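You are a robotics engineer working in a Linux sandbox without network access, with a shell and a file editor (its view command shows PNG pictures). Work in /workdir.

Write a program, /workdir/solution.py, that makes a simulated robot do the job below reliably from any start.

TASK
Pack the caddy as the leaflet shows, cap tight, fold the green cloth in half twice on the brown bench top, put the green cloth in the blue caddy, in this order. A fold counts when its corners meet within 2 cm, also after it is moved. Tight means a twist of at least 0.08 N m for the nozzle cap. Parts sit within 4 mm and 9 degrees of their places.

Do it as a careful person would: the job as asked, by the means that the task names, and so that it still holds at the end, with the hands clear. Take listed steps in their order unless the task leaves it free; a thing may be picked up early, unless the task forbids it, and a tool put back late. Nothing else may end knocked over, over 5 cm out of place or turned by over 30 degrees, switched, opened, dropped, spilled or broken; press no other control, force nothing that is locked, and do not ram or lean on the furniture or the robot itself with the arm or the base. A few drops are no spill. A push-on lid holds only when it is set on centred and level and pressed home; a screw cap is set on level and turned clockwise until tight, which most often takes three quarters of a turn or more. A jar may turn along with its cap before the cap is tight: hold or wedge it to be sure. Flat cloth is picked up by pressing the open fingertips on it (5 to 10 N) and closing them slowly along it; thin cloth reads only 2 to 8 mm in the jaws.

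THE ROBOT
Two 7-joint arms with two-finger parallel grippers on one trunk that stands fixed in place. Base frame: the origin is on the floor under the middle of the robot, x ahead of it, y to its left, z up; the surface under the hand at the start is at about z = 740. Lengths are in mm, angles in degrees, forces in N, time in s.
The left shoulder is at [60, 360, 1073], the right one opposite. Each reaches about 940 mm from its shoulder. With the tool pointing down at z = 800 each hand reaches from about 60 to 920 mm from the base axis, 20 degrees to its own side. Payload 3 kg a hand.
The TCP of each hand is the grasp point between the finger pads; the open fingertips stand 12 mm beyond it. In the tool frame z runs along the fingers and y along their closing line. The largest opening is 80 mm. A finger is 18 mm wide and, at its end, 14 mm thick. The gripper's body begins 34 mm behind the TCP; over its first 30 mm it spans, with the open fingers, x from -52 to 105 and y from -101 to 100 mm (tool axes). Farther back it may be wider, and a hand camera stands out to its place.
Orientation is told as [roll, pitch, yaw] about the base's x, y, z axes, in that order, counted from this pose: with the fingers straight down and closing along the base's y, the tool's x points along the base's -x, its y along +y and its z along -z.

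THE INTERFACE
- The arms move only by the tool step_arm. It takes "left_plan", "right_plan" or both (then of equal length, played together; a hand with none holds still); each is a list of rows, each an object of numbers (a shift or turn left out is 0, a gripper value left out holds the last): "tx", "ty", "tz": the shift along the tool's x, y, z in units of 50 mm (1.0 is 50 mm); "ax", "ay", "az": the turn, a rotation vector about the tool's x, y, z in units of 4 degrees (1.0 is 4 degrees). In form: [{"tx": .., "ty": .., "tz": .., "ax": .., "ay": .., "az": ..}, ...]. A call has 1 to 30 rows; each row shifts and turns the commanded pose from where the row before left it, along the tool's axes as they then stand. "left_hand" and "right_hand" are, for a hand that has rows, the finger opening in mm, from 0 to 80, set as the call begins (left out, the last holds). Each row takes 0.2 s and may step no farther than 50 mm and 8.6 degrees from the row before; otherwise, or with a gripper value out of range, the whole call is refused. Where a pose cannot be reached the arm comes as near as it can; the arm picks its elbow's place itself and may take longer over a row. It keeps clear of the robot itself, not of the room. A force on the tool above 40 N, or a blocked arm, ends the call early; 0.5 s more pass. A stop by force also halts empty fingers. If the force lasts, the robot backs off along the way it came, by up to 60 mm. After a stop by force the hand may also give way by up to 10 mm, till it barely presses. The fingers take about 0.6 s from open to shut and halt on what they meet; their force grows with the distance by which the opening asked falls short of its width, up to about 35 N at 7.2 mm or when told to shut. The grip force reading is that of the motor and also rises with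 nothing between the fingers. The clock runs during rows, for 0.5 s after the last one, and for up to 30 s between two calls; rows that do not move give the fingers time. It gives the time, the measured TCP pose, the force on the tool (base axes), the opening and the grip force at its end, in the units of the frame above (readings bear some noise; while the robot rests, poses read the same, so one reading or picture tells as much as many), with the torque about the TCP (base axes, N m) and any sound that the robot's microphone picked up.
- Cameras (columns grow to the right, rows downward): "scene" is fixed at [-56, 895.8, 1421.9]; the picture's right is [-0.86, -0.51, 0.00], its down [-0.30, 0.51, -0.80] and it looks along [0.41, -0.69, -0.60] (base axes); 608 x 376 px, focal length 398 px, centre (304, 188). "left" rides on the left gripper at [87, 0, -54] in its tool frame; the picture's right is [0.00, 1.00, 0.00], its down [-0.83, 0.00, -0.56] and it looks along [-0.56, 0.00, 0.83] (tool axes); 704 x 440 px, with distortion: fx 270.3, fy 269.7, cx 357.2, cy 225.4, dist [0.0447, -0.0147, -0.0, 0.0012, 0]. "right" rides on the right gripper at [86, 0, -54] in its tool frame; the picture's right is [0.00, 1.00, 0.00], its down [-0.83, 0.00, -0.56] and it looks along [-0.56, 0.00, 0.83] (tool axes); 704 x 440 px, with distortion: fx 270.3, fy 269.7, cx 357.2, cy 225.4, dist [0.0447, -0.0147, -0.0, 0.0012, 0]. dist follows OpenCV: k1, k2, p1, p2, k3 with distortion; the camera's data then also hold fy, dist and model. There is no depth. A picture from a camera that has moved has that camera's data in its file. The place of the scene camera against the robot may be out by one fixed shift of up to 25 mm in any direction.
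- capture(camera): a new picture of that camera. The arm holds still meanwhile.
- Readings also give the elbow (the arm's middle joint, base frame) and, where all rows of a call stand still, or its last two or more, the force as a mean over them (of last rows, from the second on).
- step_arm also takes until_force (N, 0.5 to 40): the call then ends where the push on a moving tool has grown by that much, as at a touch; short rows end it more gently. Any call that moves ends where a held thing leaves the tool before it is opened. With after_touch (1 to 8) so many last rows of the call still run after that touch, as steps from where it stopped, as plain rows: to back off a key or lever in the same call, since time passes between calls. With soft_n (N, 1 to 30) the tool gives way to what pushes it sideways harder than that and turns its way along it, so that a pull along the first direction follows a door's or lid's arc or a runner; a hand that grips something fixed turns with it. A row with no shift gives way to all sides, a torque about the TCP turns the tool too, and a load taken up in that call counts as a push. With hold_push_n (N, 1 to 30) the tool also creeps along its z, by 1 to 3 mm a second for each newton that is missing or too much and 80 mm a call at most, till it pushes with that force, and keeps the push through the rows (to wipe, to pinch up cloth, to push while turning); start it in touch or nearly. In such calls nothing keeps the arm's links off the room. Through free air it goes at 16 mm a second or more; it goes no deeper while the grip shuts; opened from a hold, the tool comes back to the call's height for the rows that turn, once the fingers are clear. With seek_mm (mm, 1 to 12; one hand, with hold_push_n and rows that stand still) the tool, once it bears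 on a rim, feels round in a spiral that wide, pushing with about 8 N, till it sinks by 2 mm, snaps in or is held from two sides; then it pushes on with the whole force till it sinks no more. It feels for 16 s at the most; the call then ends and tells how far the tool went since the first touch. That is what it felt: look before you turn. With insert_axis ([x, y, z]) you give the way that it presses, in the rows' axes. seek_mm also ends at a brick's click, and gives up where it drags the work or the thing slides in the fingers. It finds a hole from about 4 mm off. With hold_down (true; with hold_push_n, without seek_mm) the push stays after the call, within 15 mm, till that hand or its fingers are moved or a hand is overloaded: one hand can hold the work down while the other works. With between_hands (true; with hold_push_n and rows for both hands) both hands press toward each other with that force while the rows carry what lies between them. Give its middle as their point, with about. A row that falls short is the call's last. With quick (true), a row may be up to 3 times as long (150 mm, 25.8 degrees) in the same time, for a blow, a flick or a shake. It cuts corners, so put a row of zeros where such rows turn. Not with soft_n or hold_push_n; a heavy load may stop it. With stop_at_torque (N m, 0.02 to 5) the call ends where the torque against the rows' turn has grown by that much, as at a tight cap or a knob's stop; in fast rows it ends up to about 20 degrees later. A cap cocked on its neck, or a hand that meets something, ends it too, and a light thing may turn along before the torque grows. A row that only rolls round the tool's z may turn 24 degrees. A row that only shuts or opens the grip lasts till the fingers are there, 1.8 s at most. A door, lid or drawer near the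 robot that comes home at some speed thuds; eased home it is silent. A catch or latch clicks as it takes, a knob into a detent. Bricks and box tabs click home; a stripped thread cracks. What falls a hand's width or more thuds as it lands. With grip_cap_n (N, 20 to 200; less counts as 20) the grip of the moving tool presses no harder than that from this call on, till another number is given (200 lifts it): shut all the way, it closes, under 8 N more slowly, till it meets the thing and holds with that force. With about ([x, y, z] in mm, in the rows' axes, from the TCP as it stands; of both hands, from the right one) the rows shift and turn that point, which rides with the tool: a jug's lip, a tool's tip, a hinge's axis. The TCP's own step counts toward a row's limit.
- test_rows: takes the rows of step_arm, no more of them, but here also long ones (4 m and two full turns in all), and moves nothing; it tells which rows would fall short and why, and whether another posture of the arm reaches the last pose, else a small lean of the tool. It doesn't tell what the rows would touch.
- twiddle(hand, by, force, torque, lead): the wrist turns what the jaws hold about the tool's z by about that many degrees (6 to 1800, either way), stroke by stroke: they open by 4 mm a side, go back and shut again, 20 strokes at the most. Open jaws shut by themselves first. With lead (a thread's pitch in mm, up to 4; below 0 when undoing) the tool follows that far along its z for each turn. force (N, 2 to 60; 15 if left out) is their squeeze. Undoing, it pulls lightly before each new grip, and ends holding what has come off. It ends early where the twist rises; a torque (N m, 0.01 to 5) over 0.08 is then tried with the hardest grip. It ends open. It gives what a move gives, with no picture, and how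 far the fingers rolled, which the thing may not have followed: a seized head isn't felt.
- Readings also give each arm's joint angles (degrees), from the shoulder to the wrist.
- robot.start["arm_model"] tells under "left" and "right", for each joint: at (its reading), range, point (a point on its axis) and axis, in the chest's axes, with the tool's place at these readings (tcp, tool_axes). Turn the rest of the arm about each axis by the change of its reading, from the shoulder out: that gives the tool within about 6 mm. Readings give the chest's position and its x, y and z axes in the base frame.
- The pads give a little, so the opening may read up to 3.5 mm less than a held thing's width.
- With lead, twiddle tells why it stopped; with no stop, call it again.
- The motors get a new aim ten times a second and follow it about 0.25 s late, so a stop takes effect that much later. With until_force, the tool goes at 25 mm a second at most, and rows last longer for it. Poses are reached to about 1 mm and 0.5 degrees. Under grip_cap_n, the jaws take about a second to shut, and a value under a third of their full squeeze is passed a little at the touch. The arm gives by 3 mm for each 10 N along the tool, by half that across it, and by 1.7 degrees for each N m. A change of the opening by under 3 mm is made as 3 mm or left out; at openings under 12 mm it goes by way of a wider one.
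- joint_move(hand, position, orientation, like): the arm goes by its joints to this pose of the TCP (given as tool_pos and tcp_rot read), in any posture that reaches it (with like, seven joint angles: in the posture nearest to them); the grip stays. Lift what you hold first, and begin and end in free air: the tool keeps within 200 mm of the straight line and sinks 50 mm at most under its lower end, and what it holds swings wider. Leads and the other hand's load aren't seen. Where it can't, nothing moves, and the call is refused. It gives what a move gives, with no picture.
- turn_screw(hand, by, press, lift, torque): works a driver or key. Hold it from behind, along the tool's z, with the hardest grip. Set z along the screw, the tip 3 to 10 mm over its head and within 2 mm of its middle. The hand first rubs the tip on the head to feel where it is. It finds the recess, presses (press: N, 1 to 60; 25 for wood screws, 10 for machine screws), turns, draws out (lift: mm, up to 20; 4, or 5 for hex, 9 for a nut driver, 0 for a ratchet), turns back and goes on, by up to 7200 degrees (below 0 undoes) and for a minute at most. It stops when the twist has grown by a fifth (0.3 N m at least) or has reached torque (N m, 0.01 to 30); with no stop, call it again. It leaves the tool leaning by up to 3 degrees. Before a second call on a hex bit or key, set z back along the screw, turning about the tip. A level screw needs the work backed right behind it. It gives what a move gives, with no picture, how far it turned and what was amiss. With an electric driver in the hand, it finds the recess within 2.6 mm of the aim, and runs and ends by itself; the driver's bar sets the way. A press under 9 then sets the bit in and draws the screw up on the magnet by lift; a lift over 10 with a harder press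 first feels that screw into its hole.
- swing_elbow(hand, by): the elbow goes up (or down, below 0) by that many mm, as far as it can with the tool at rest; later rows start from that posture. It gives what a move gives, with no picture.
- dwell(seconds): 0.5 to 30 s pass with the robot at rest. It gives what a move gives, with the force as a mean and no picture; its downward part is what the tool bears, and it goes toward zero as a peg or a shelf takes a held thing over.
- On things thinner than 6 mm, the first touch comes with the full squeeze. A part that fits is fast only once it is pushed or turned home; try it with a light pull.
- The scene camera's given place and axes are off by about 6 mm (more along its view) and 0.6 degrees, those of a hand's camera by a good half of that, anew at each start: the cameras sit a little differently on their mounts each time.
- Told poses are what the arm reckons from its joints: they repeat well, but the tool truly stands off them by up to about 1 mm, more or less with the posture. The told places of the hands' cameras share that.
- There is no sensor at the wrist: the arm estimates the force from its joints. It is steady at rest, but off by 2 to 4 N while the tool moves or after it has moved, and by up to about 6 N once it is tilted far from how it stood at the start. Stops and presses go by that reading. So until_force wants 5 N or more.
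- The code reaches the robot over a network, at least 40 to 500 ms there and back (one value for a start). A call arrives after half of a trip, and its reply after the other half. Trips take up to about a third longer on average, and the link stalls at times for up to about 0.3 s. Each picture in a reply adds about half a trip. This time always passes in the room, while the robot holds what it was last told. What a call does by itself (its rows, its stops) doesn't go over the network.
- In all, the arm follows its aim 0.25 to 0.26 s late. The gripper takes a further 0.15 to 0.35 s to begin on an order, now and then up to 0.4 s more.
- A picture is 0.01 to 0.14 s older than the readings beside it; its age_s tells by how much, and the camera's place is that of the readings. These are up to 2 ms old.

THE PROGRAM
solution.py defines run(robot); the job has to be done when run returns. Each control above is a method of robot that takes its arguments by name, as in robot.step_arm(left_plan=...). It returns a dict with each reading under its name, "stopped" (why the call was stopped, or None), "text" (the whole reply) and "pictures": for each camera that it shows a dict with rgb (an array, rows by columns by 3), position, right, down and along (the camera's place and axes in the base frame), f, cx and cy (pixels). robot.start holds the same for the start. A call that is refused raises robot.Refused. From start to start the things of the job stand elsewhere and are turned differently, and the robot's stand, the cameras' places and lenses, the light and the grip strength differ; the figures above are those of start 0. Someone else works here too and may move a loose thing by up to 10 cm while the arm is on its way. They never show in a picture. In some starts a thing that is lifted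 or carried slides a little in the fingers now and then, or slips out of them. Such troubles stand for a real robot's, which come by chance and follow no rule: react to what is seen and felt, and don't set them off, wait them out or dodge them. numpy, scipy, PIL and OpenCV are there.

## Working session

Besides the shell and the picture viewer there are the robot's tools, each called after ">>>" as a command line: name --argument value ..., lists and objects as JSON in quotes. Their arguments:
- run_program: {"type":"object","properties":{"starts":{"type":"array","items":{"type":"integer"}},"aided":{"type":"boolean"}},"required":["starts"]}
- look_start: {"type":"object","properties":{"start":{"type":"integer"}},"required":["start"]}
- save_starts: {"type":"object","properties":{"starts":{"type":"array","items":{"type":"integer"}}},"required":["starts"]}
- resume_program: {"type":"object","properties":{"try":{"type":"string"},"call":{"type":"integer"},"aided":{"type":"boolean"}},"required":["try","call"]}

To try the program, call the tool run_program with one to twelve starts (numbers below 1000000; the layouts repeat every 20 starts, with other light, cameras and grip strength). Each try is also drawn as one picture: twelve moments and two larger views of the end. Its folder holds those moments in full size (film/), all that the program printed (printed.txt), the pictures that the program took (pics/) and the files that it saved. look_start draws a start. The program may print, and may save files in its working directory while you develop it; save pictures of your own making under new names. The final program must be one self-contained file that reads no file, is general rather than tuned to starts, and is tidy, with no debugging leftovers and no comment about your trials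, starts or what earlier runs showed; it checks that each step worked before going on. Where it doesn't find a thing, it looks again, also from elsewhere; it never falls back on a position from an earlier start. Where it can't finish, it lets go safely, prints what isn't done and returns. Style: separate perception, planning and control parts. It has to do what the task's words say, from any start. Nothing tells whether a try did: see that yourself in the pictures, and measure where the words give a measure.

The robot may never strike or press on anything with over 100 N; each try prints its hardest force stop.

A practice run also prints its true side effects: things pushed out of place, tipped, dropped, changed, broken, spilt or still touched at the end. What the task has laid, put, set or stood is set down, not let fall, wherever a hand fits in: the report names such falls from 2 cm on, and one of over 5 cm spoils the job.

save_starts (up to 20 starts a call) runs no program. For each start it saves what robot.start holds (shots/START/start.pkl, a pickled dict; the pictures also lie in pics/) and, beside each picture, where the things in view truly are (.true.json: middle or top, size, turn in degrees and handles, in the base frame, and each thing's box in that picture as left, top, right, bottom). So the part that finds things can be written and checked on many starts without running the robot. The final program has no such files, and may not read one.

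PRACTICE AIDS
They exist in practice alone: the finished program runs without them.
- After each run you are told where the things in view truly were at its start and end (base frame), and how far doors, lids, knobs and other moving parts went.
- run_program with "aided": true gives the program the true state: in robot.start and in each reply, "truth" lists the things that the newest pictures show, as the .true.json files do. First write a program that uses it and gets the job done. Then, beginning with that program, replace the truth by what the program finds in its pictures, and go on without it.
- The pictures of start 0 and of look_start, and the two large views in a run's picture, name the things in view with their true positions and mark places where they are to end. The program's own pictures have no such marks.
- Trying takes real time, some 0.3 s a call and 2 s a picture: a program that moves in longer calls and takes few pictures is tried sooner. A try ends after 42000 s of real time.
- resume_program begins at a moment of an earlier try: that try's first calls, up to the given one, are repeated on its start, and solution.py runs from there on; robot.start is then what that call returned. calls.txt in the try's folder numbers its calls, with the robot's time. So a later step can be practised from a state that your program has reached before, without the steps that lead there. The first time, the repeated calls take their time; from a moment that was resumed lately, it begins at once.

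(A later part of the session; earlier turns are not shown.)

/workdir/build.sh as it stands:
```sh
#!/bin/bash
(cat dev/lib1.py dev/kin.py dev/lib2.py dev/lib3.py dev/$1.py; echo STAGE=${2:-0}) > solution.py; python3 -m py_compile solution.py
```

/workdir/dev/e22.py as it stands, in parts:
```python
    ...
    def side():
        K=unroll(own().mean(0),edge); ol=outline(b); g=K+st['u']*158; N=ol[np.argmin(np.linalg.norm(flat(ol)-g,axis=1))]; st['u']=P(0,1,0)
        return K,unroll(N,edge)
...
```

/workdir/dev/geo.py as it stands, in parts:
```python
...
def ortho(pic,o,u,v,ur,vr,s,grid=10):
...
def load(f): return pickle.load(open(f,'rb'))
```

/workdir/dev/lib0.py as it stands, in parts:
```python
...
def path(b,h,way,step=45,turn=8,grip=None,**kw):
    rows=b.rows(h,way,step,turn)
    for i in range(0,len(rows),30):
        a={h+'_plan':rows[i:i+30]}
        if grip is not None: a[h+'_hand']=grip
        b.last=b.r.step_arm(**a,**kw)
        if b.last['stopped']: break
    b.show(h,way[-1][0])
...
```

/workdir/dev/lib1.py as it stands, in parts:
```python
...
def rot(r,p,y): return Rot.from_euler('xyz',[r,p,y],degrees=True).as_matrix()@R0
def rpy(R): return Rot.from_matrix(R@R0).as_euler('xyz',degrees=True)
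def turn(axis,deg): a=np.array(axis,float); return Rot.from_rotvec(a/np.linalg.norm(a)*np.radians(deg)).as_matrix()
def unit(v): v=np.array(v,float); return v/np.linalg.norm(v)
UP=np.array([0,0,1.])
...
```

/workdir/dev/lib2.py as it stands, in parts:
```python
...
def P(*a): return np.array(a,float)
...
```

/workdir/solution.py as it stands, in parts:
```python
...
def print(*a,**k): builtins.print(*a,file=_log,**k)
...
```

View /workdir/dev/v.png

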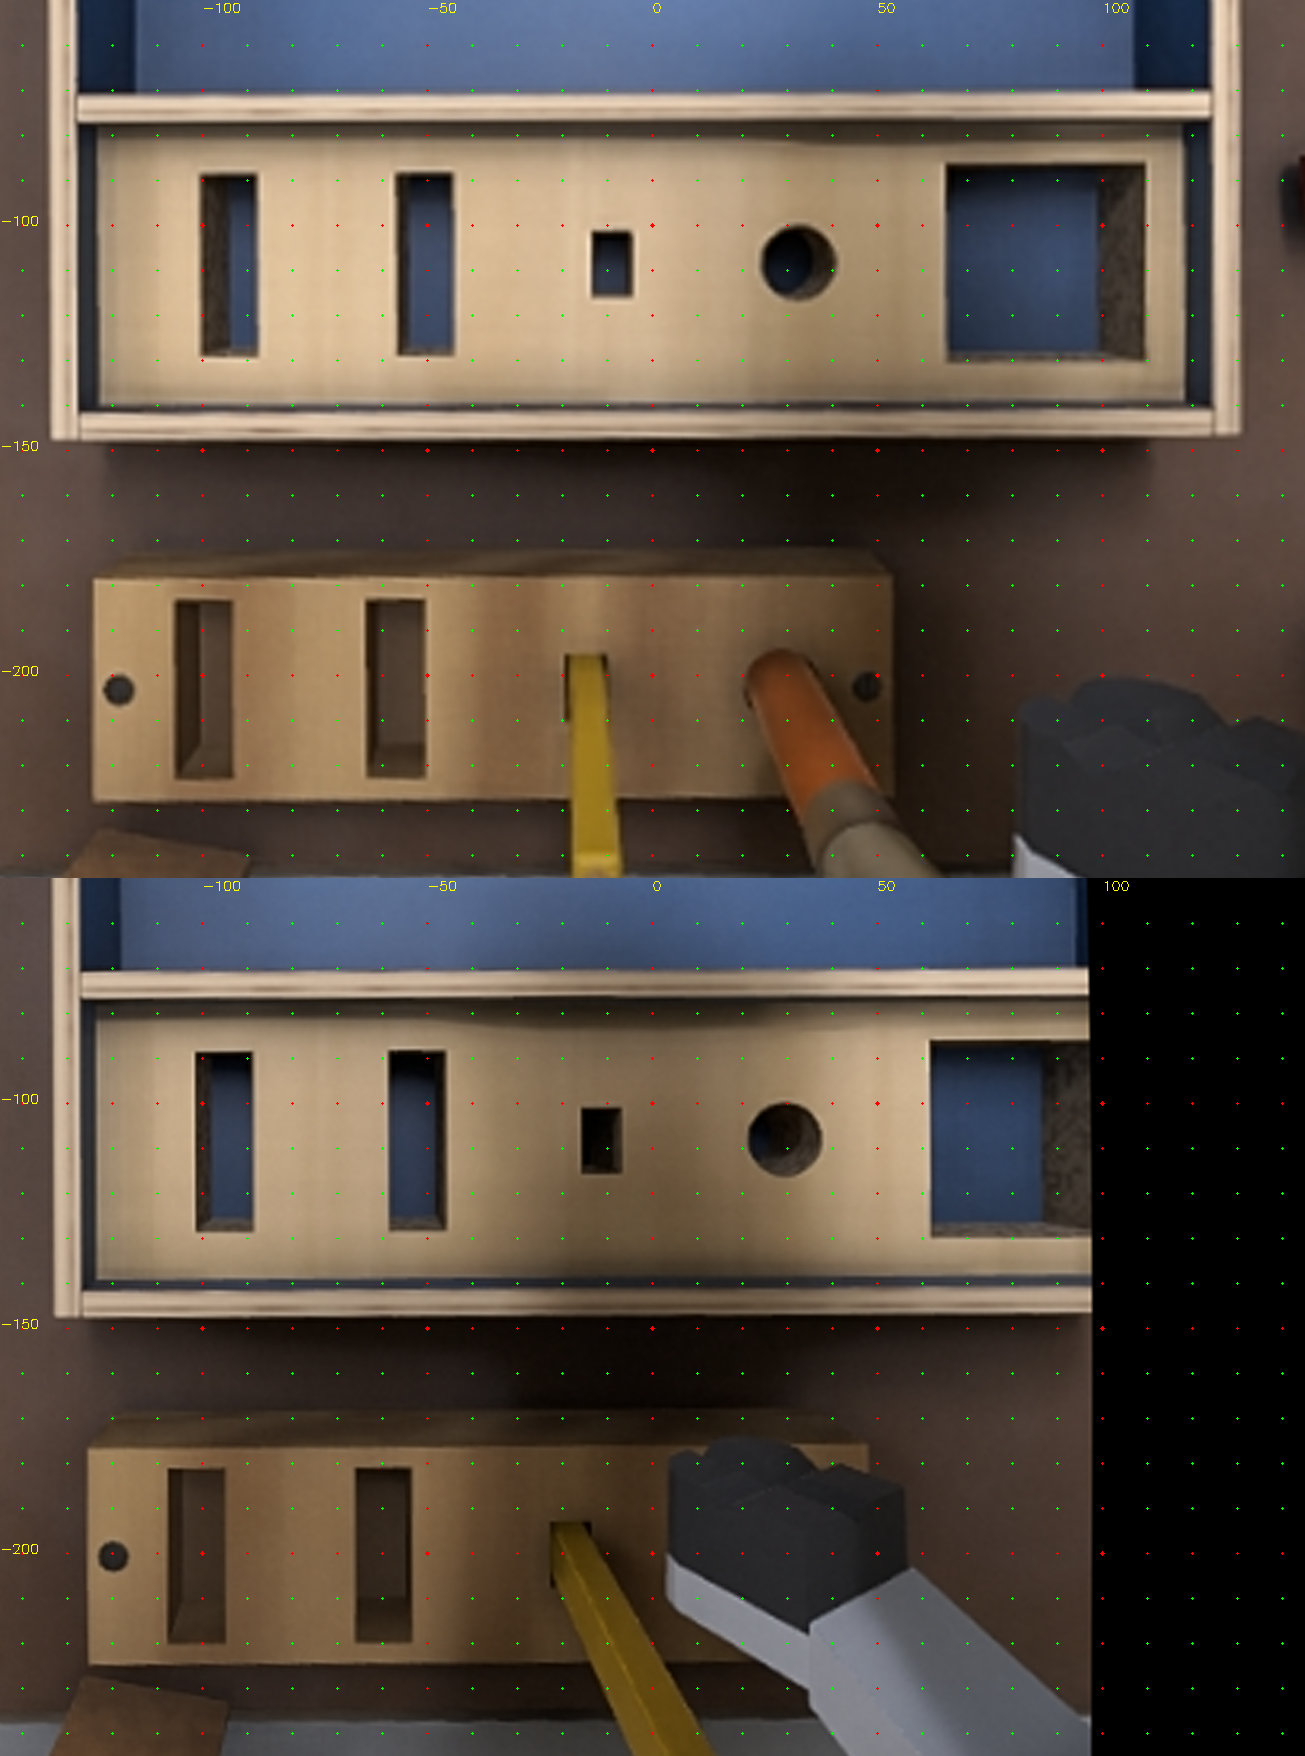

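View /workdir/runs/002_start0/top1.png

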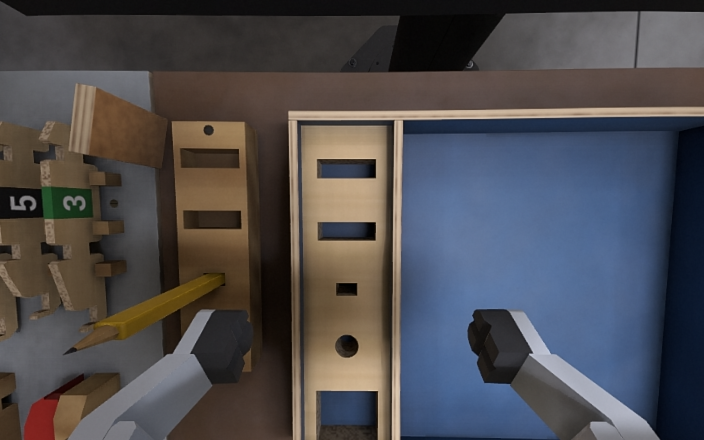

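```bash
cd /workdir && python3 - <<'E'
import json,glob,numpy as np
LAY=[(420,-60),(570,-110),(570,-110),(520,-110),(470,-160),(520,-160),(520,-60),(470,-210),(520,-110),(520,-210),(570,-210),(570,-210),(470,-110),(570,-160),(620,-160),(570,-60),(470,-110),(520,-210),(470,-110),(520,-160)]
import pickle
for n in range(20):
    T={}
    for f in glob.glob(f'shots/{n}/pics/*.true.json'):
        t=json.load(open(f)); t=t if isinstance(t,list) else t.get('things',t)
        for x in t:
            if x['name'] in('square bottle','clamp pad','nozzle cap'): T[(x['name'],tuple(x['centre']))]=x
    cx,cy=LAY[n]
    print(n,(cx,cy),' | '.join('%s (%d,%d) r%d y%d%s'%(k[0].split()[1][:3],x['centre'][0]-cx,x['centre'][1]-cy,np.hypot(x['centre'][0]-60,x['centre'][1]+360),x['yaw'],'L' if x['tilt']>45 and 'pad' in k[0] else '') for k,x in sorted(T.items())))
E
cat runs/002_start0/solution.py | tail -30
```

```text
0 (420, -60) pad (-119,-264) r243 y-11 | pad (184,-220) r549 y-74 | cap (181,-103) r575 y-84 | bot (321,-263) r682 y-169
1 (570, -110) pad (-112,-251) r398 y-160 | pad (129,-213) r640 y32 | cap (230,-89) r757 y-70 | bot (208,-191) r720 y-111
2 (570, -110) pad (-102,-262) r408 y146 | pad (-58,-210) r453 y-90 | cap (267,-99) r791 y55 | bot (184,-185) r697 y16
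3 (520, -110) pad (-103,-210) r359 y-90 | pad (3,-172) r469 y5 | cap (237,-184) r700 y-111 | bot (189,-72) r672 y178
4 (470, -160) pad (-43,-256) r371 y-167 | pad (81,-247) r493 y-173 | cap (176,-178) r586 y26 | bot (219,-90) r638 y81
5 (520, -160) pad (-160,-160) r302 y-119 | pad (215,-93) r683 y56 | cap (89,-205) r549 y-21 | bot (166,-205) r626 y-167
6 (520, -60) pad (42,-289) r502 y22L | pad (240,-228) r703 y-23 | cap (229,-141) r707 y-135 | bot (151,-206) r618 y62
7 (470, -210) pad (-158,-176) r253 y-76 | pad (194,-59) r610 y138 | cap (192,-122) r602 y-161 | bot (211,-214) r624 y-179
8 (520, -110) pad (-103,-210) r359 y-90 | pad (-58,-210) r403 y-90 | cap (183,-199) r645 y-151 | bot (102,-218) r562 y139
9 (520, -210) pad (-159,-187) r303 y22 | pad (154,-228) r618 y41 | cap (96,-189) r557 y-90 | bot (228,-136) r688 y155
10 (570, -210) pad (-155,-232) r364 y-144 | pad (-139,-171) r371 y11 | cap (142,-258) r660 y66 | bot (223,-199) r734 y-164
11 (570, -210) pad (-134,-176) r376 y10 | pad (146,-188) r657 y-13 | cap (181,-113) r691 y134 | bot (219,-202) r730 y-131
12 (470, -110) pad (-103,-210) r309 y-90 | pad (-58,-210) r354 y-90 | cap (187,-95) r616 y-156 | bot (182,-189) r595 y121
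13 (570, -160) pad (-24,-260) r489 y-79 | pad (176,-69) r698 y-59 | cap (245,-219) r755 y-36 | bot (159,-200) r669 y-165
14 (620, -160) pad (-151,-189) r409 y117 | pad (21,-249) r583 y3 | cap (128,-218) r688 y-21 | bot (201,-163) r761 y-71
15 (570, -60) pad (-148,-194) r377 y-122 | pad (-109,-260) r402 y-52 | cap (223,-72) r767 y25 | bot (159,-213) r674 y113
16 (470, -110) pad (47,-258) r457 y-24 | pad (143,-227) r553 y-174 | cap (229,-154) r646 y116 | bot (203,-82) r635 y-25
17 (520, -210) pad (-58,-210) r406 y-90 | pad (14,-253) r485 y-143 | cap (118,-207) r580 y-26 | bot (202,-219) r665 y172
18 (470, -110) pad (-146,-184) r272 y119 | pad (73,-192) r486 y-109 | cap (126,-229) r536 y-90 | bot (243,-155) r659 y-124
19 (520, -160) pad (-137,-262) r328 y156 | pad (207,-135) r670 y-18 | cap (41,-261) r504 y-34 | bot (215,-198) r675 y-120
        pic=r['pictures'][cam]
        pickle.dump(dict(pic=pic,truth=r.get('truth'),last={k:v for k,v in s.last.items() if k!='pictures'}),open(name+'.pkl','wb'))
        cv2.imwrite(name+'.png',pic['rgb'][...,::-1]); return r
def find(truth,name):
    if isinstance(truth,dict): truth=truth.get('things',truth)
    return [t for t in truth if t['name']==name]
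def run(robot):
    b=Bot(robot)
    print(robot.start['truth'])
    print([m for m in dir(robot)])
    h='right'
    b.go('left',[450,400,1050],rot(0,0,0))
    print(b.last['text'])
    b.go(h,[560,-24,1000],rot(0,-25,0))
    r=b.snap(h,'leaf0'); print(r['text']); print(r.keys())
    for i,(y,z) in enumerate([(80,1000),(-24,1000),(-130,1000),(-130,900),(-24,900),(80,900)]):
        b.go(h,[680 if z>950 else 610,y,z-30],rot(0,-25,0))
        b.snap(h,'leaf%d'%(i+1))
    b.go(h,[450,-160,950],rot(0,30,0))
    b.snap(h,'top0')
    b.go(h,[400,-160,880],rot(0,30,0))
    b.snap(h,'top1')
    b.go(h,[300,-220,950],rot(0,0,0))
    b.snap(h,'top2')
    b.go(h,[570,-220,900],rot(0,0,0))
    b.snap(h,'top3')
    b.go(h,[570,-163,830],rot(0,0,0))
    b.snap(h,'top4')
    b.go(h,[700,-323,900],rot(0,0,0))
    b.snap(h,'top5')
```

View /workdir/runs/002_start0/top4.png

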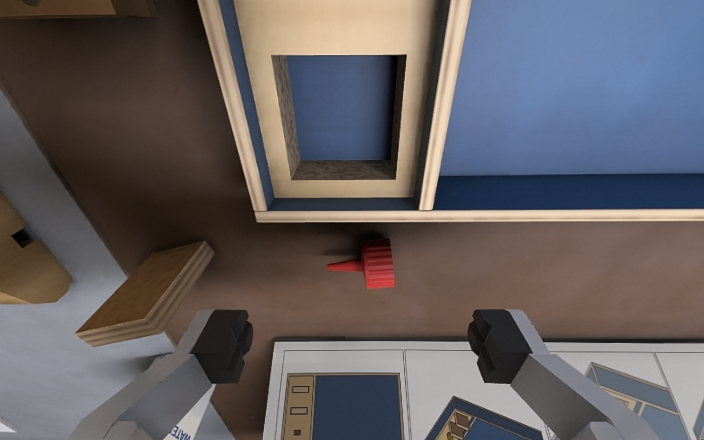

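View /workdir/runs/002_start0/top5.png

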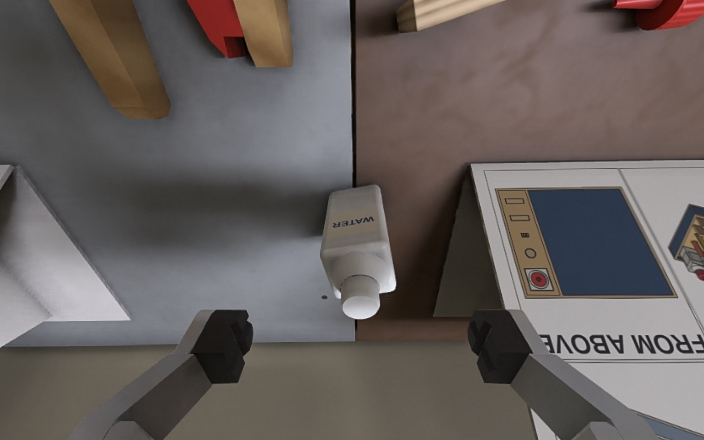

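View /workdir/runs/002_start0/top3.png

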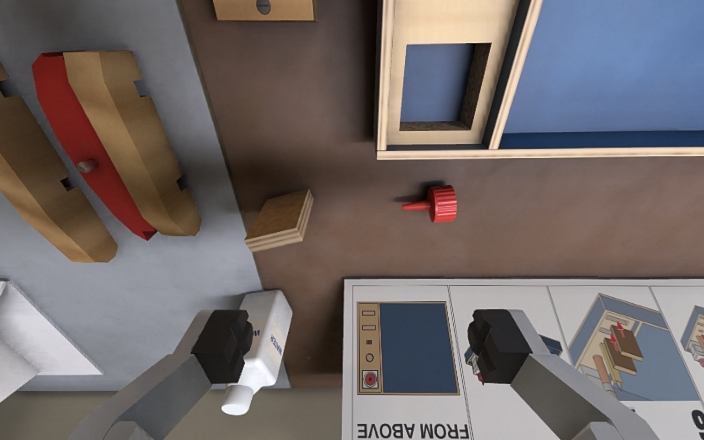

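```bash
cd /workdir && python3 - <<'E'
import sys; sys.path.insert(0,'dev')
from geo import *
d=load('runs/002_start0/leaf0.pkl'); 
v=np.array([np.sin(np.radians(30)),0,np.cos(np.radians(30))])
acc=None
for n in ['leaf0']:
    p=load(f'runs/002_start0/{n}.pkl')['pic']
    im=ortho(p,[697,-24,740],[0,-1,0],v,(-215,215),(0,310),3,grid=0)
cv2.imwrite('dev/v.png',im)
E
```

```text
(no output)
```

View /workdir/dev/v.png

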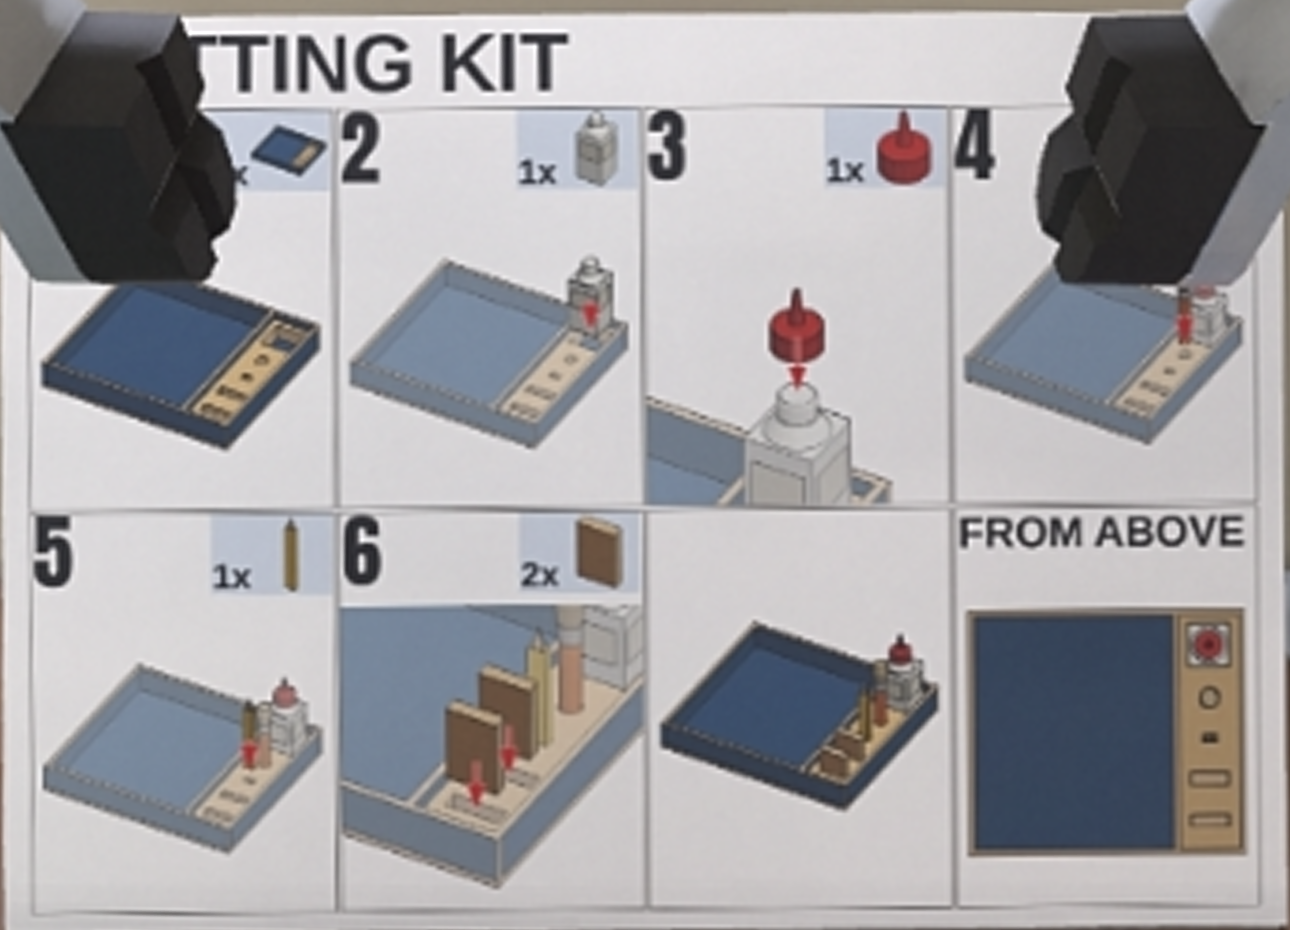

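```bash
mkdir -p /workdir/src && cd /workdir
cat > src/a_geometry.py <<'E'
"""Pack the caddy as the leaflet shows, fold the green cloth in half twice and lay it in the caddy.

Parts: geometry, models, perception, planning, control, and the job itself.
Lengths are in mm, angles in degrees, places in the base frame.
"""
import itertools
from collections import namedtuple

import cv2
import numpy as np
from scipy.spatial import ConvexHull, cKDTree
from scipy.spatial.transform import Rotation

# ======================================================================================
# Geometry
# ======================================================================================

X, Y, UP = np.eye(3)
TOOL_DOWN = np.diag([-1.0, 1.0, -1.0])
norm = np.linalg.norm


def vec(*values):
    return np.array(values, float)


def unit(v):
    return v / np.maximum(norm(v, axis=-1, keepdims=True), 1e-9)


def flat(v):
    return np.asarray(v, float) * [1, 1, 0]


def heading(v):
    return np.degrees(np.arctan2(v[1], v[0]))


def direction(angle):
    return vec(np.cos(np.radians(angle)), np.sin(np.radians(angle)), 0)


def wrap(angle, period=360):
    return (angle + period / 2) % period - period / 2


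def rotation(vector):
    """Matrix of a rotation vector given in degrees."""
    return cv2.Rodrigues(np.radians(np.asarray(vector, float)))[0]


def rotation_vector(matrix):
    return np.degrees(cv2.Rodrigues(matrix)[0].ravel())


def turn(axis, angle):
    return rotation(unit(axis) * angle)


def blend(first, second, share):
    return first @ rotation(rotation_vector(first.T @ second) * share)


def tool_axes(yaw, tilt=0):
    """Fingers down at this yaw; a positive tilt leans the wrist toward the camera's side."""
    return turn(UP, yaw) @ TOOL_DOWN @ turn(Y, -tilt)


class Pose:
    """A place p and axes R (as columns). `a @ b` chains two poses or carries points."""

    def __init__(self, p=(0, 0, 0), R=np.eye(3)):
        self.p, self.R = np.array(p, float), R

    def __matmul__(self, other):
        if isinstance(other, Pose):
            return Pose(self.p + self.R @ other.p, self.R @ other.R)
        return self.p + np.asarray(other, float) @ self.R.T

    def __add__(self, shift):
        return Pose(self.p + shift, self.R)

    def inverse(self):
        return Pose(-self.p @ self.R, self.R.T)

    def back(self, distance):
        return self + self.R[:, 2] * -distance

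    def at_height(self, z):
        return self + UP * (z - self.p[2])

    def toward(self, other, share):
        return Pose(self.p + (other.p - self.p) * share, blend(self.R, other.R, share))

    def steps_to(self, other, length, angle):
        """Poses up to the other one, no more than this length and angle apart."""
        count = max(norm(other.p - self.p) / length, norm(rotation_vector(self.R.T @ other.R)) / angle, 1)
        count = int(np.ceil(count))
        return [self.toward(other, k / count) for k in range(1, count + 1)]
E
python3 - <<'E'
import sys; sys.path.insert(0,'dev')
exec(open('src/a_geometry.py').read())
exec(open('dev/lib1.py').read().split("_log=")[0].replace('def turn','def turn_').replace('def unit','def unit_')); 
def tool(yaw,tilt=0,roll=0):
    R=rot(0,0,yaw); R=turn_(R[:,1],-tilt)@R; return turn_(R[:,0],roll)@R
print(np.abs(tool(30,20)-tool_axes(30,20)).max()); print(tool_axes(0,20).round(2).tolist())
print(rotation_vector(turn(X,179.99)),rotation_vector(turn(X,1e-4)).tolist(),rotation_vector(turn(X,1e-2)).tolist())
E
python3 - <<'E'
import sys; sys.path.insert(0,'/workdir/dev')
from geo import *
def crop(n,box,s):
    p=load(f'/workdir/runs/002_start0/{n}.pkl')['pic']; im=p['rgb'][box[1]:box[3],box[0]:box[2],::-1]; return cv2.resize(im,None,fx=s,fy=s,interpolation=cv2.INTER_CUBIC)
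a=crop('top4',(310,220,410,310),6); b=crop('top5',(300,175,420,325),3.6); c=crop('top4',(150,290,270,410),4.5)
cv2.imwrite('/workdir/dev/v.png',np.hstack([a,b,c]))
E
```

```text
1.1102230246251565e-16
[[-0.94, 0.0, 0.34], [0.0, 1.0, 0.0], [-0.34, 0.0, -0.94]]
[180.   0.   0.] [0.0, 0.0, 0.0] [0.009999999946206801, 0.0, 0.0]
```

View /workdir/dev/v.png

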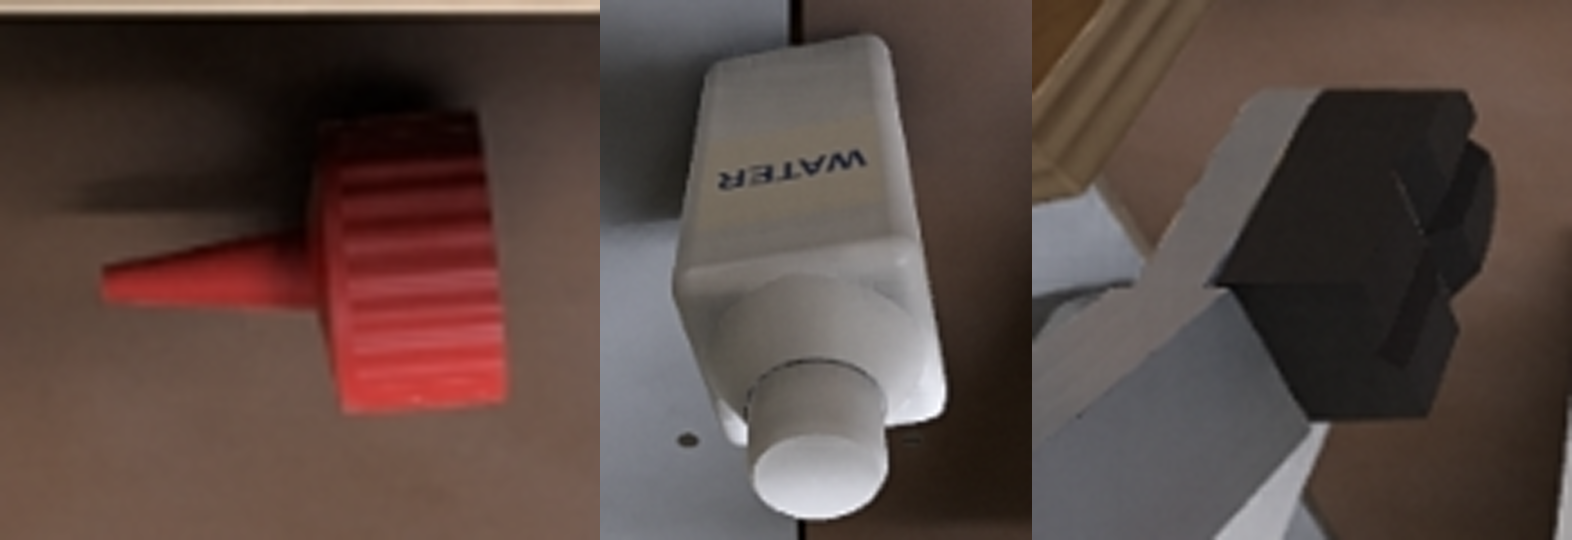

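```bash
cd /workdir && cat > src/b_models.py <<'E'

# ======================================================================================
# Models: the shapes of the things and of the hand
# ======================================================================================

BENCH = 740.0

Edges = namedtuple("Edges", "points tangents first second weights")


def edge_samples(start, end, first, second, spacing=3.0):
    """Points along an edge between two faces with the given normals."""
    length = norm(end - start)
    count = max(1, int(length / max(spacing, length / 24)))
    points = start + np.outer((np.arange(count) + 0.5) / count, end - start)
    same = [np.tile(v, (count, 1)) for v in (unit(end - start), first, second)]
    return Edges(points, *same, np.full(count, min(length / count / spacing, 1.0)))


def joined(edges):
    return Edges(*(np.concatenate(column) for column in zip(*edges)))


class Solid:
    """A convex body of one colour."""

    def __init__(self, corners, colour=None):
        self.hull = hull = ConvexHull(corners)
        self.corners, self.colour = hull.points[hull.vertices], colour
        self.planes = np.unique(hull.equations.round(5), axis=0)

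    def edges(self):
        hull, found = self.hull, []
        for face, neighbours in enumerate(hull.neighbors):
            for k, other in enumerate(neighbours):
                first, second = hull.equations[[face, other], :3]
                if face < other and first @ second < 0.9999:
                    found.append(edge_samples(*hull.points[np.delete(hull.simplices[face], k)], first, second))
        return joined(found)

    def distance(self, points):
        return (points @ self.planes[:, :3].T + self.planes[:, 3]).max(-1)

    def hides(self, points, eye, depth=0.3):
        """Whether the sight lines from the points to the eye pass through the body."""
        near = points @ self.planes[:, :3].T + self.planes[:, 3] + depth
        far = eye @ self.planes[:, :3].T + self.planes[:, 3] + depth
        share = near / np.where(np.abs(near - far) < 1e-9, 1e-9, near - far)
        enter = np.where(near > 0, np.where(far > 0, 2, share), 0).max(-1)
        return enter < np.where((near <= 0) & (far > 0), share, 1).min(-1)

    def surface(self, spacing):
        points = []
        for triangle in self.hull.points[self.hull.simplices]:
            n = int(norm(triangle - np.roll(triangle, 1, 0), axis=1).max() / spacing) + 1
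            i, j = np.triu_indices(n + 1)
            points.append(np.stack([i, j - i, n - j], 1) / n @ triangle)
        points = np.vstack([self.corners] + points)
        return points[np.unique((points / spacing * 1.3).round(), axis=0, return_index=True)[1]]


def box(xs, ys, zs, colour=None):
    return Solid(list(itertools.product(xs, ys, zs)), colour)


def ring(radius, z, centre=(0, 0), sides=24):
    return [direction(a) * radius + (*centre, z) for a in np.arange(sides) * 360 / sides]


def lathe(profile, colour=None, sides=24):
    return Solid([p for radius, z in profile for p in ring(radius, z, sides=sides)], colour)


def rectangle(half_x, half_y, z, centre=(0, 0)):
    return [vec(centre[0] + a * half_x, centre[1] + b * half_y, z) for a, b in ((1, 1), (-1, 1), (-1, -1), (1, -1))]


class Shape:
    """Solids in one frame, with the outlines of holes in their level faces."""

    def __init__(self, solids, holes=(), spacing=4):
        self.solids = solids
        rims = [edge_samples(a, b, UP, UP, 2.0) for hole in holes for a, b in zip(hole, hole[1:] + hole[:1])]
        self.edges = joined([solid.edges() for solid in solids] + rims)
        self.corners = np.vstack([solid.corners for solid in solids])
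        self.points = np.vstack([solid.surface(spacing) for solid in solids])

    def distance(self, points):
        return np.min([solid.distance(points) for solid in self.solids], axis=0)

    def hides(self, points, eye, depth=0.3):
        return np.any([solid.hides(points, eye, depth) for solid in self.solids], axis=0)

    def visible_edges(self, eye):
        """Samples of the outlines and sharp creases that can be seen from the eye."""
        e = self.edges
        sight = unit(eye - e.points)
        a, b = (sight * e.first).sum(1), (sight * e.second).sum(1)
        bend = (e.first * e.second).sum(1)
        keep = ((a > 0) != (b > 0)) | ((a > 0.1) & (b > 0.1) & ((bend < 0.5) | (bend > 0.9999)))
        keep[keep] = ~self.hides(e.points[keep], eye)
        return Edges(*(column[keep] for column in e))
E
cat > src/c_perception.py <<'E'

# ======================================================================================
# Perception
# ======================================================================================


class View:
    """A picture, its camera, and the bodies (shape, pose) that block part of it."""

    def __init__(self, picture, mount=Pose(), blockers=()):
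        self.rgb = picture["rgb"].astype(np.float32)
        self.told = Pose(picture["position"], np.array([picture[k] for k in ("right", "down", "along")]).T)
        self.pose = self.told @ mount
        self.focal = vec(picture["f"], picture.get("fy", picture["f"]))
        self.centre = vec(picture["cx"], picture["cy"]) - 0.5
        self.lens = np.array(picture.get("dist", np.zeros(5)), float)
        self.blockers = list(blockers)

    def pixels(self, points, pose=None):
        local = (pose or self.pose).inverse() @ points
        depth = np.maximum(local[..., 2], 1e-3)
        x, y = (np.clip(local[..., k] / depth, -1.6, 1.6) for k in (0, 1))
        k1, k2, p1, p2, k3 = self.lens
        r = x * x + y * y
        gain = 1 + r * (k1 + r * (k2 + r * k3))
        bent = [x * gain + 2 * p1 * x * y + p2 * (r + 2 * x * x), y * gain + 2 * p2 * x * y + p1 * (r + 2 * y * y)]
        return np.stack(bent, -1) * self.focal + self.centre

    def on_level(self, pixels, z):
        """Where the sight lines of the pixels meet the height z."""
        pixels = np.asarray(pixels, float)
        plain = cv2.undistortPoints(((pixels - self.centre) / self.focal).reshape(-1, 1, 2), np.eye(3), self.lens)
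        rays = np.c_[plain[:, 0], np.ones(len(plain))] @ self.pose.R.T
        points = self.pose.p + rays * ((z - self.pose.p[2]) / np.minimum(rays[:, 2:], -1e-3))
        return points.reshape(pixels.shape[:-1] + (3,))

    def within(self, pixels, margin=3):
        return ((pixels >= margin) & (pixels <= np.array(self.rgb.shape[1::-1]) - 1 - margin)).all(-1)

    def sample(self, pixels, image=None):
        """Values of the picture, or of a map of it, at a table of pixels."""
        image = self.rgb if image is None else image
        return cv2.remap(image, pixels.astype(np.float32), None, cv2.INTER_LINEAR, borderMode=cv2.BORDER_REPLICATE)

    def shows(self, points):
        seen = self.within(self.pixels(points))
        for shape, pose in self.blockers:
            if seen.any():
                into = pose.inverse()
                seen[seen] = ~shape.hides(into @ points[seen], into @ self.pose.p, depth=-1)
        return seen


Match = namedtuple("Match", "points targets normals weights found")


def match_edges(view, shape, pose, reach):
    """For each visible edge sample of the shape, the likeliest edge in the picture within reach pixels."""
    edges = shape.visible_edges(pose.inverse() @ view.pose.p)
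    seen = view.shows(pose @ edges.points)
    points, tangents, weights = edges.points[seen], edges.tangents[seen], edges.weights[seen]
    if not len(points):
        return Match(points, np.zeros((0, 2)), np.zeros((0, 2)), weights, weights)
    spots = view.pixels(pose @ points)
    along = view.pixels(pose @ (points + tangents)) - spots
    weights = weights * np.minimum(norm(along, axis=1), 1)
    along = unit(along)
    normals = along[:, ::-1] * [1, -1]
    offsets = np.arange(-reach - 1.5, reach + 1.6, 0.5)
    lines = spots[:, None] + offsets[:, None] * normals[:, None]
    colours = np.mean([view.sample(lines + along[:, None] * k) for k in (-1.5, -0.5, 0.5, 1.5)], axis=0)
    slope = norm(colours[:, 4:] + colours[:, 3:-1] - colours[:, 1:-3] - colours[:, :-4], axis=2) / 2
    left, middle, right = slope[:, :-2], slope[:, 1:-1], slope[:, 2:]
    offsets = offsets[3:-3]
    merit = (middle >= left) * (middle > right) * middle * np.exp(-0.7 * (offsets / reach) ** 2)
    row, best = np.arange(len(points)), merit.argmax(1)
    left, middle, right = left[row, best], middle[row, best], right[row, best]
    offset = offsets[best] + np.clip(0.25 * (right - left) / np.maximum(2 * middle - left - right, 1e-3), -0.3, 0.3)
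    level = norm(colours.mean(1), axis=1)
    found = np.clip((merit[row, best] / (level * 0.05 + 3) - 0.6) / 1.4, 0, 1)
    return Match(points, spots + offset[:, None] * normals, normals, weights, found)


def misses(view, match, pose, camera=None):
    return ((view.pixels(pose @ match.points, camera) - match.targets) * match.normals).sum(1)


def fit(views, shape, posed, spread, reaches, mounted=None):
    """Parameters x, of the given prior spread, for which the shape at posed(x) fits the pictures' edges.

    With mounted(x), the camera's offset on its mount is fitted too. Also gives the share of edges found.
    """
    x, spread = np.zeros(len(spread)), np.array(spread, float)

    def residuals(x):
        pose = posed(x)
        return np.concatenate([misses(view, match, pose, mounted and view.told @ mounted(x))
                               for view, match in zip(views, matches)])

    for reach in reaches:
        for view in views if mounted else ():
            view.pose = view.told @ mounted(x)
        matches = [match_edges(view, shape, posed(x), reach) for view in views]
        weights, found = (np.concatenate([getattr(m, name) for m in matches]) for name in ("weights", "found"))
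        error = residuals(x)
        slopes = np.stack([(residuals(x + step) - error) / 0.01 for step in np.eye(len(x)) * 0.01], 1)
        step = np.zeros(len(x))
        for scale in (reach, reach / 2, reach / 3, reach / 4):
            trust = weights * found / (1 + ((error + slopes @ step) / scale) ** 2) ** 2
            step = -np.linalg.solve(slopes.T * trust @ slopes + np.diag(spread ** -2),
                                    slopes.T * trust @ error + x / spread ** 2)
        x = x + step
    hits = weights * found * np.exp(-(residuals(x) / 1.2) ** 2)
    return x, hits.sum() / (weights.sum() + 3)


def shifted(pose, x):
    """The pose moved by x[:3] and turned about its own place by x[3:], in base axes."""
    return Pose(pose.p + x[:3], rotation(x[3:6]) @ pose.R)


def slid(pose, x):
    """The pose moved and turned on its support."""
    return shifted(pose, vec(x[0], x[1], 0, 0, 0, x[2]))
E
cat > dev/ld.py <<'E'
import glob,pickle,os,sys,time
for _f in sorted(glob.glob('/workdir/src/[a-f]_*.py')): exec(compile(open(_f).read(),_f,'exec'))
np.set_printoptions(precision=2,suppress=True,linewidth=200)
def load(f): return pickle.load(open(f,'rb'))
def draw(view,items,scale=3,crop=True,pad=15):
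    im=cv2.resize(view.rgb[...,::-1].clip(0,255).astype(np.uint8),None,fx=scale,fy=scale,interpolation=cv2.INTER_CUBIC); allp=[]
    for shape,pose in items:
        e=shape.visible_edges(pose.inverse()@view.pose.p); P=pose@e.points; P=P[view.shows(P)] if len(P) else P
        if not len(P): continue
        px=view.pixels(P); allp.append(px)
        for u in (px+.5)*scale-.5: cv2.circle(im,tuple(int(round(a*8)) for a in u),8,(0,255,0),-1,cv2.LINE_AA,3)
    if crop and allp:
        a=np.vstack(allp); lo=np.maximum(a.min(0)-pad,0)*scale; hi=(a.max(0)+pad)*scale; im=im[int(lo[1]):int(hi[1]),int(lo[0]):int(hi[0])]
    return im
def sheet(ims,cols,size=None,f='/workdir/dev/v.png'):
    w,h=size or (max(i.shape[1] for i in ims),max(i.shape[0] for i in ims)); out=np.zeros((-(-len(ims)//cols)*h,cols*w,3),np.uint8)
    for k,i in enumerate(ims):
        s=min(w/i.shape[1],h/i.shape[0]); i=cv2.resize(i,(min(w,int(i.shape[1]*s)),min(h,int(i.shape[0]*s))),interpolation=cv2.INTER_AREA if s<1 else cv2.INTER_CUBIC) if size else i
        out[k//cols*h:k//cols*h+i.shape[0],k%cols*w:k%cols*w+i.shape[1]]=i
    cv2.imwrite(f,out)
E
cat > dev/m3.py <<'E'
exec(open('/workdir/dev/ld.py').read())
from scipy.optimize import least_squares
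V=[View(load(f'runs/002_start0/top{i}.pkl')['pic']) for i in range(5)]
def caddy(zi=30,yy=-110,xs=(88,33,-13,-58,-103),c=1):
    walls=[box((-131,-125),(-148,148),(0,42)),box((125,131),(-148,148),(0,42)),box((-125,125),(-148,-142),(0,42)),box((-125,125),(142,148),(0,42)),box((-125,125),(-78,-72),(0,42))]
    return walls
W=Shape(caddy())
p0=Pose((420,-60,740))
mounted=lambda x: Pose(x[3:6],rotation(x[6:9]))
for off in (0,.5):
    for v in V: v.centre=v.centre+off
    t=time.time(); x,q=fit(V,W,lambda x:slid(p0,x),[5,5,2,3,3,3,.4,.4,.4],(6,4,3,2,2,2),mounted); print(x,q,time.time()-t)
for v in V: v.centre=v.centre-.5
x,q=fit(V,W,lambda x:slid(p0,x),[5,5,2,3,3,3,.4,.4,.4],(6,4,3,2,2,2),mounted)
pickle.dump(x,open('dev/mount002.pkl','wb'))
sheet([draw(V[i],[(W,slid(p0,x))],2) for i in (0,1,2,4)],2,(750,500))
E
python3 dev/m3.py
```

```text
[ 0.01  1.25 -0.05  0.14  1.41  2.45  0.01 -0.12  0.25] 0.5900793866314901 0.07023191452026367
[ 0.03  1.   -0.03  0.08  1.58  2.51 -0.04 -0.08  0.24] 0.5844805549953568 0.06717419624328613
```

View /workdir/dev/v.png

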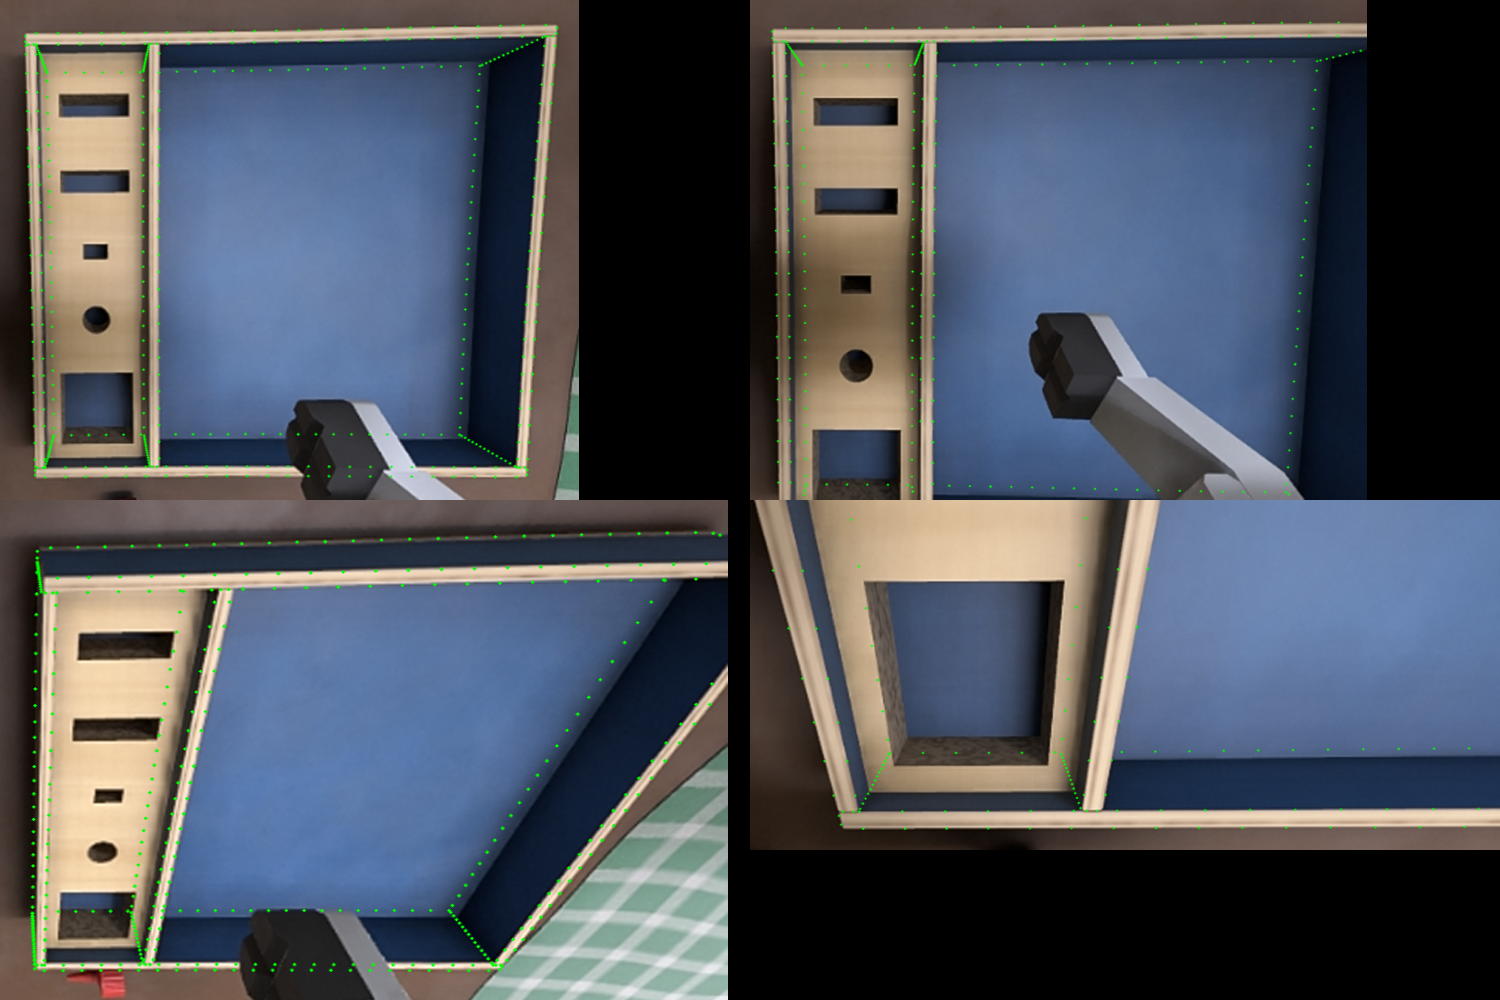

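```bash
cd /workdir && cat > dev/m4.py <<'E'
exec(open('/workdir/dev/ld.py').read())
x=load('dev/mount002.pkl'); M=Pose(x[3:6],rotation(x[6:9])); C=slid(Pose((420,-60,740)),x)
V=[View(load(f'runs/002_start0/top{i}.pkl')['pic'],M) for i in range(6)]
class L:
    def __init__(s,segs): s.e=joined([edge_samples(np.array(a,float),np.array(b,float),UP,UP,1.5) for a,b in segs])
    def visible_edges(s,eye): return s.e
def rect(name,cx,cy,hx,hy,z,vs):
    r=rectangle(hx,hy,z,(cx,cy)); x,q=fit(vs,L(zip(r,r[1:]+r[:1])),lambda x:C+x,[5,5,5],(6,4,3,2,2)); out=[]
    for a,b in zip(r,r[1:]+r[:1]):
        n=np.abs(np.cross(unit(b-a),UP)); y,q2=fit(vs,L([(a*.85+b*.15,a*.15+b*.85)]),lambda y:C+x+n*y[0],[5],(3,2,2)); out.append((a+x)@n+y[0])
    print(name,'z %.1f'%(z+x[2]),'x %.2f w %.2f'%((out[1]+out[3])/2,out[3]-out[1]),'y %.2f w %.2f'%((out[0]+out[2])/2,out[0]-out[2]),'q %.2f'%q)
rect('bottle',94,-110,23,23,32,[V[i] for i in (0,2,3,4)])
rect('pencil',-9,-110,5,8,32,V[:3]); rect('pad1',-51,-110,7,21,32,V[:3]); rect('pad2',-96,-110,7,21,32,V[:3])
for r in (8,8.5,9):
    c=ring(r,32,(35,-110)); x,q=fit(V[:3],L(zip(c,c[1:]+c[:1])),lambda x:C+x,[5,5,5],(6,4,3,2,2)); print('brush',r,x+(35,-110,32),q)
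rect('rack',-34,-210,97,27,25,V[:3]); rect('r1',-58,-210,7,21,25,V[:3]); rect('r2',-103,-210,7,21,25,V[:3])
import geo
def pic(v): return dict(rgb=v.rgb.astype(np.uint8),position=v.pose.p,right=v.pose.R[:,0],down=v.pose.R[:,1],along=v.pose.R[:,2],f=v.focal[0],fy=v.focal[1],cx=v.centre[0],cy=v.centre[1],dist=v.lens)
a=geo.ortho(pic(V[4]),[601,-162,755],-direction(-84)*-1,np.cross(UP,direction(-84)),(-30,30),(-25,25),9,grid=2)
ims=[a]
for v,o,ur,vr,s in ((V[2],[453,-269,740],(-20,20),(0,135),5),(V[2],[407,-269,740],(-20,20),(0,135),5),(V[5],[741,-322,740],(-40,40),(0,135),5),(V[3],[741,-322,740],(-40,40),(0,135),5)):
    u=np.cross(UP,unit(flat(np.array(o)-v.pose.p))); ims.append(geo.ortho(pic(v),o,u,UP,ur,vr,s,grid=5))
h=max(i.shape[0] for i in ims); cv2.imwrite('dev/v.png',np.hstack([np.pad(i,((0,h-i.shape[0]),(0,4),(0,0))) for i in ims]))
E
cd /workdir && PYTHONPATH=dev python3 dev/m4.py
```

```text
Traceback (most recent call last):
  File "/workdir/dev/m4.py", line 1, in <module>
    exec(open('/workdir/dev/ld.py').read())
    ~~~~^^^^^^^^^^^^^^^^^^^^^^^^^^^^^^^^^^^
  File "<string>", line 2, in <module>
  File "/workdir/src/a_geometry.py", line 9, in <module>
    import cv2
ModuleNotFoundError: No module named 'cv2'
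```

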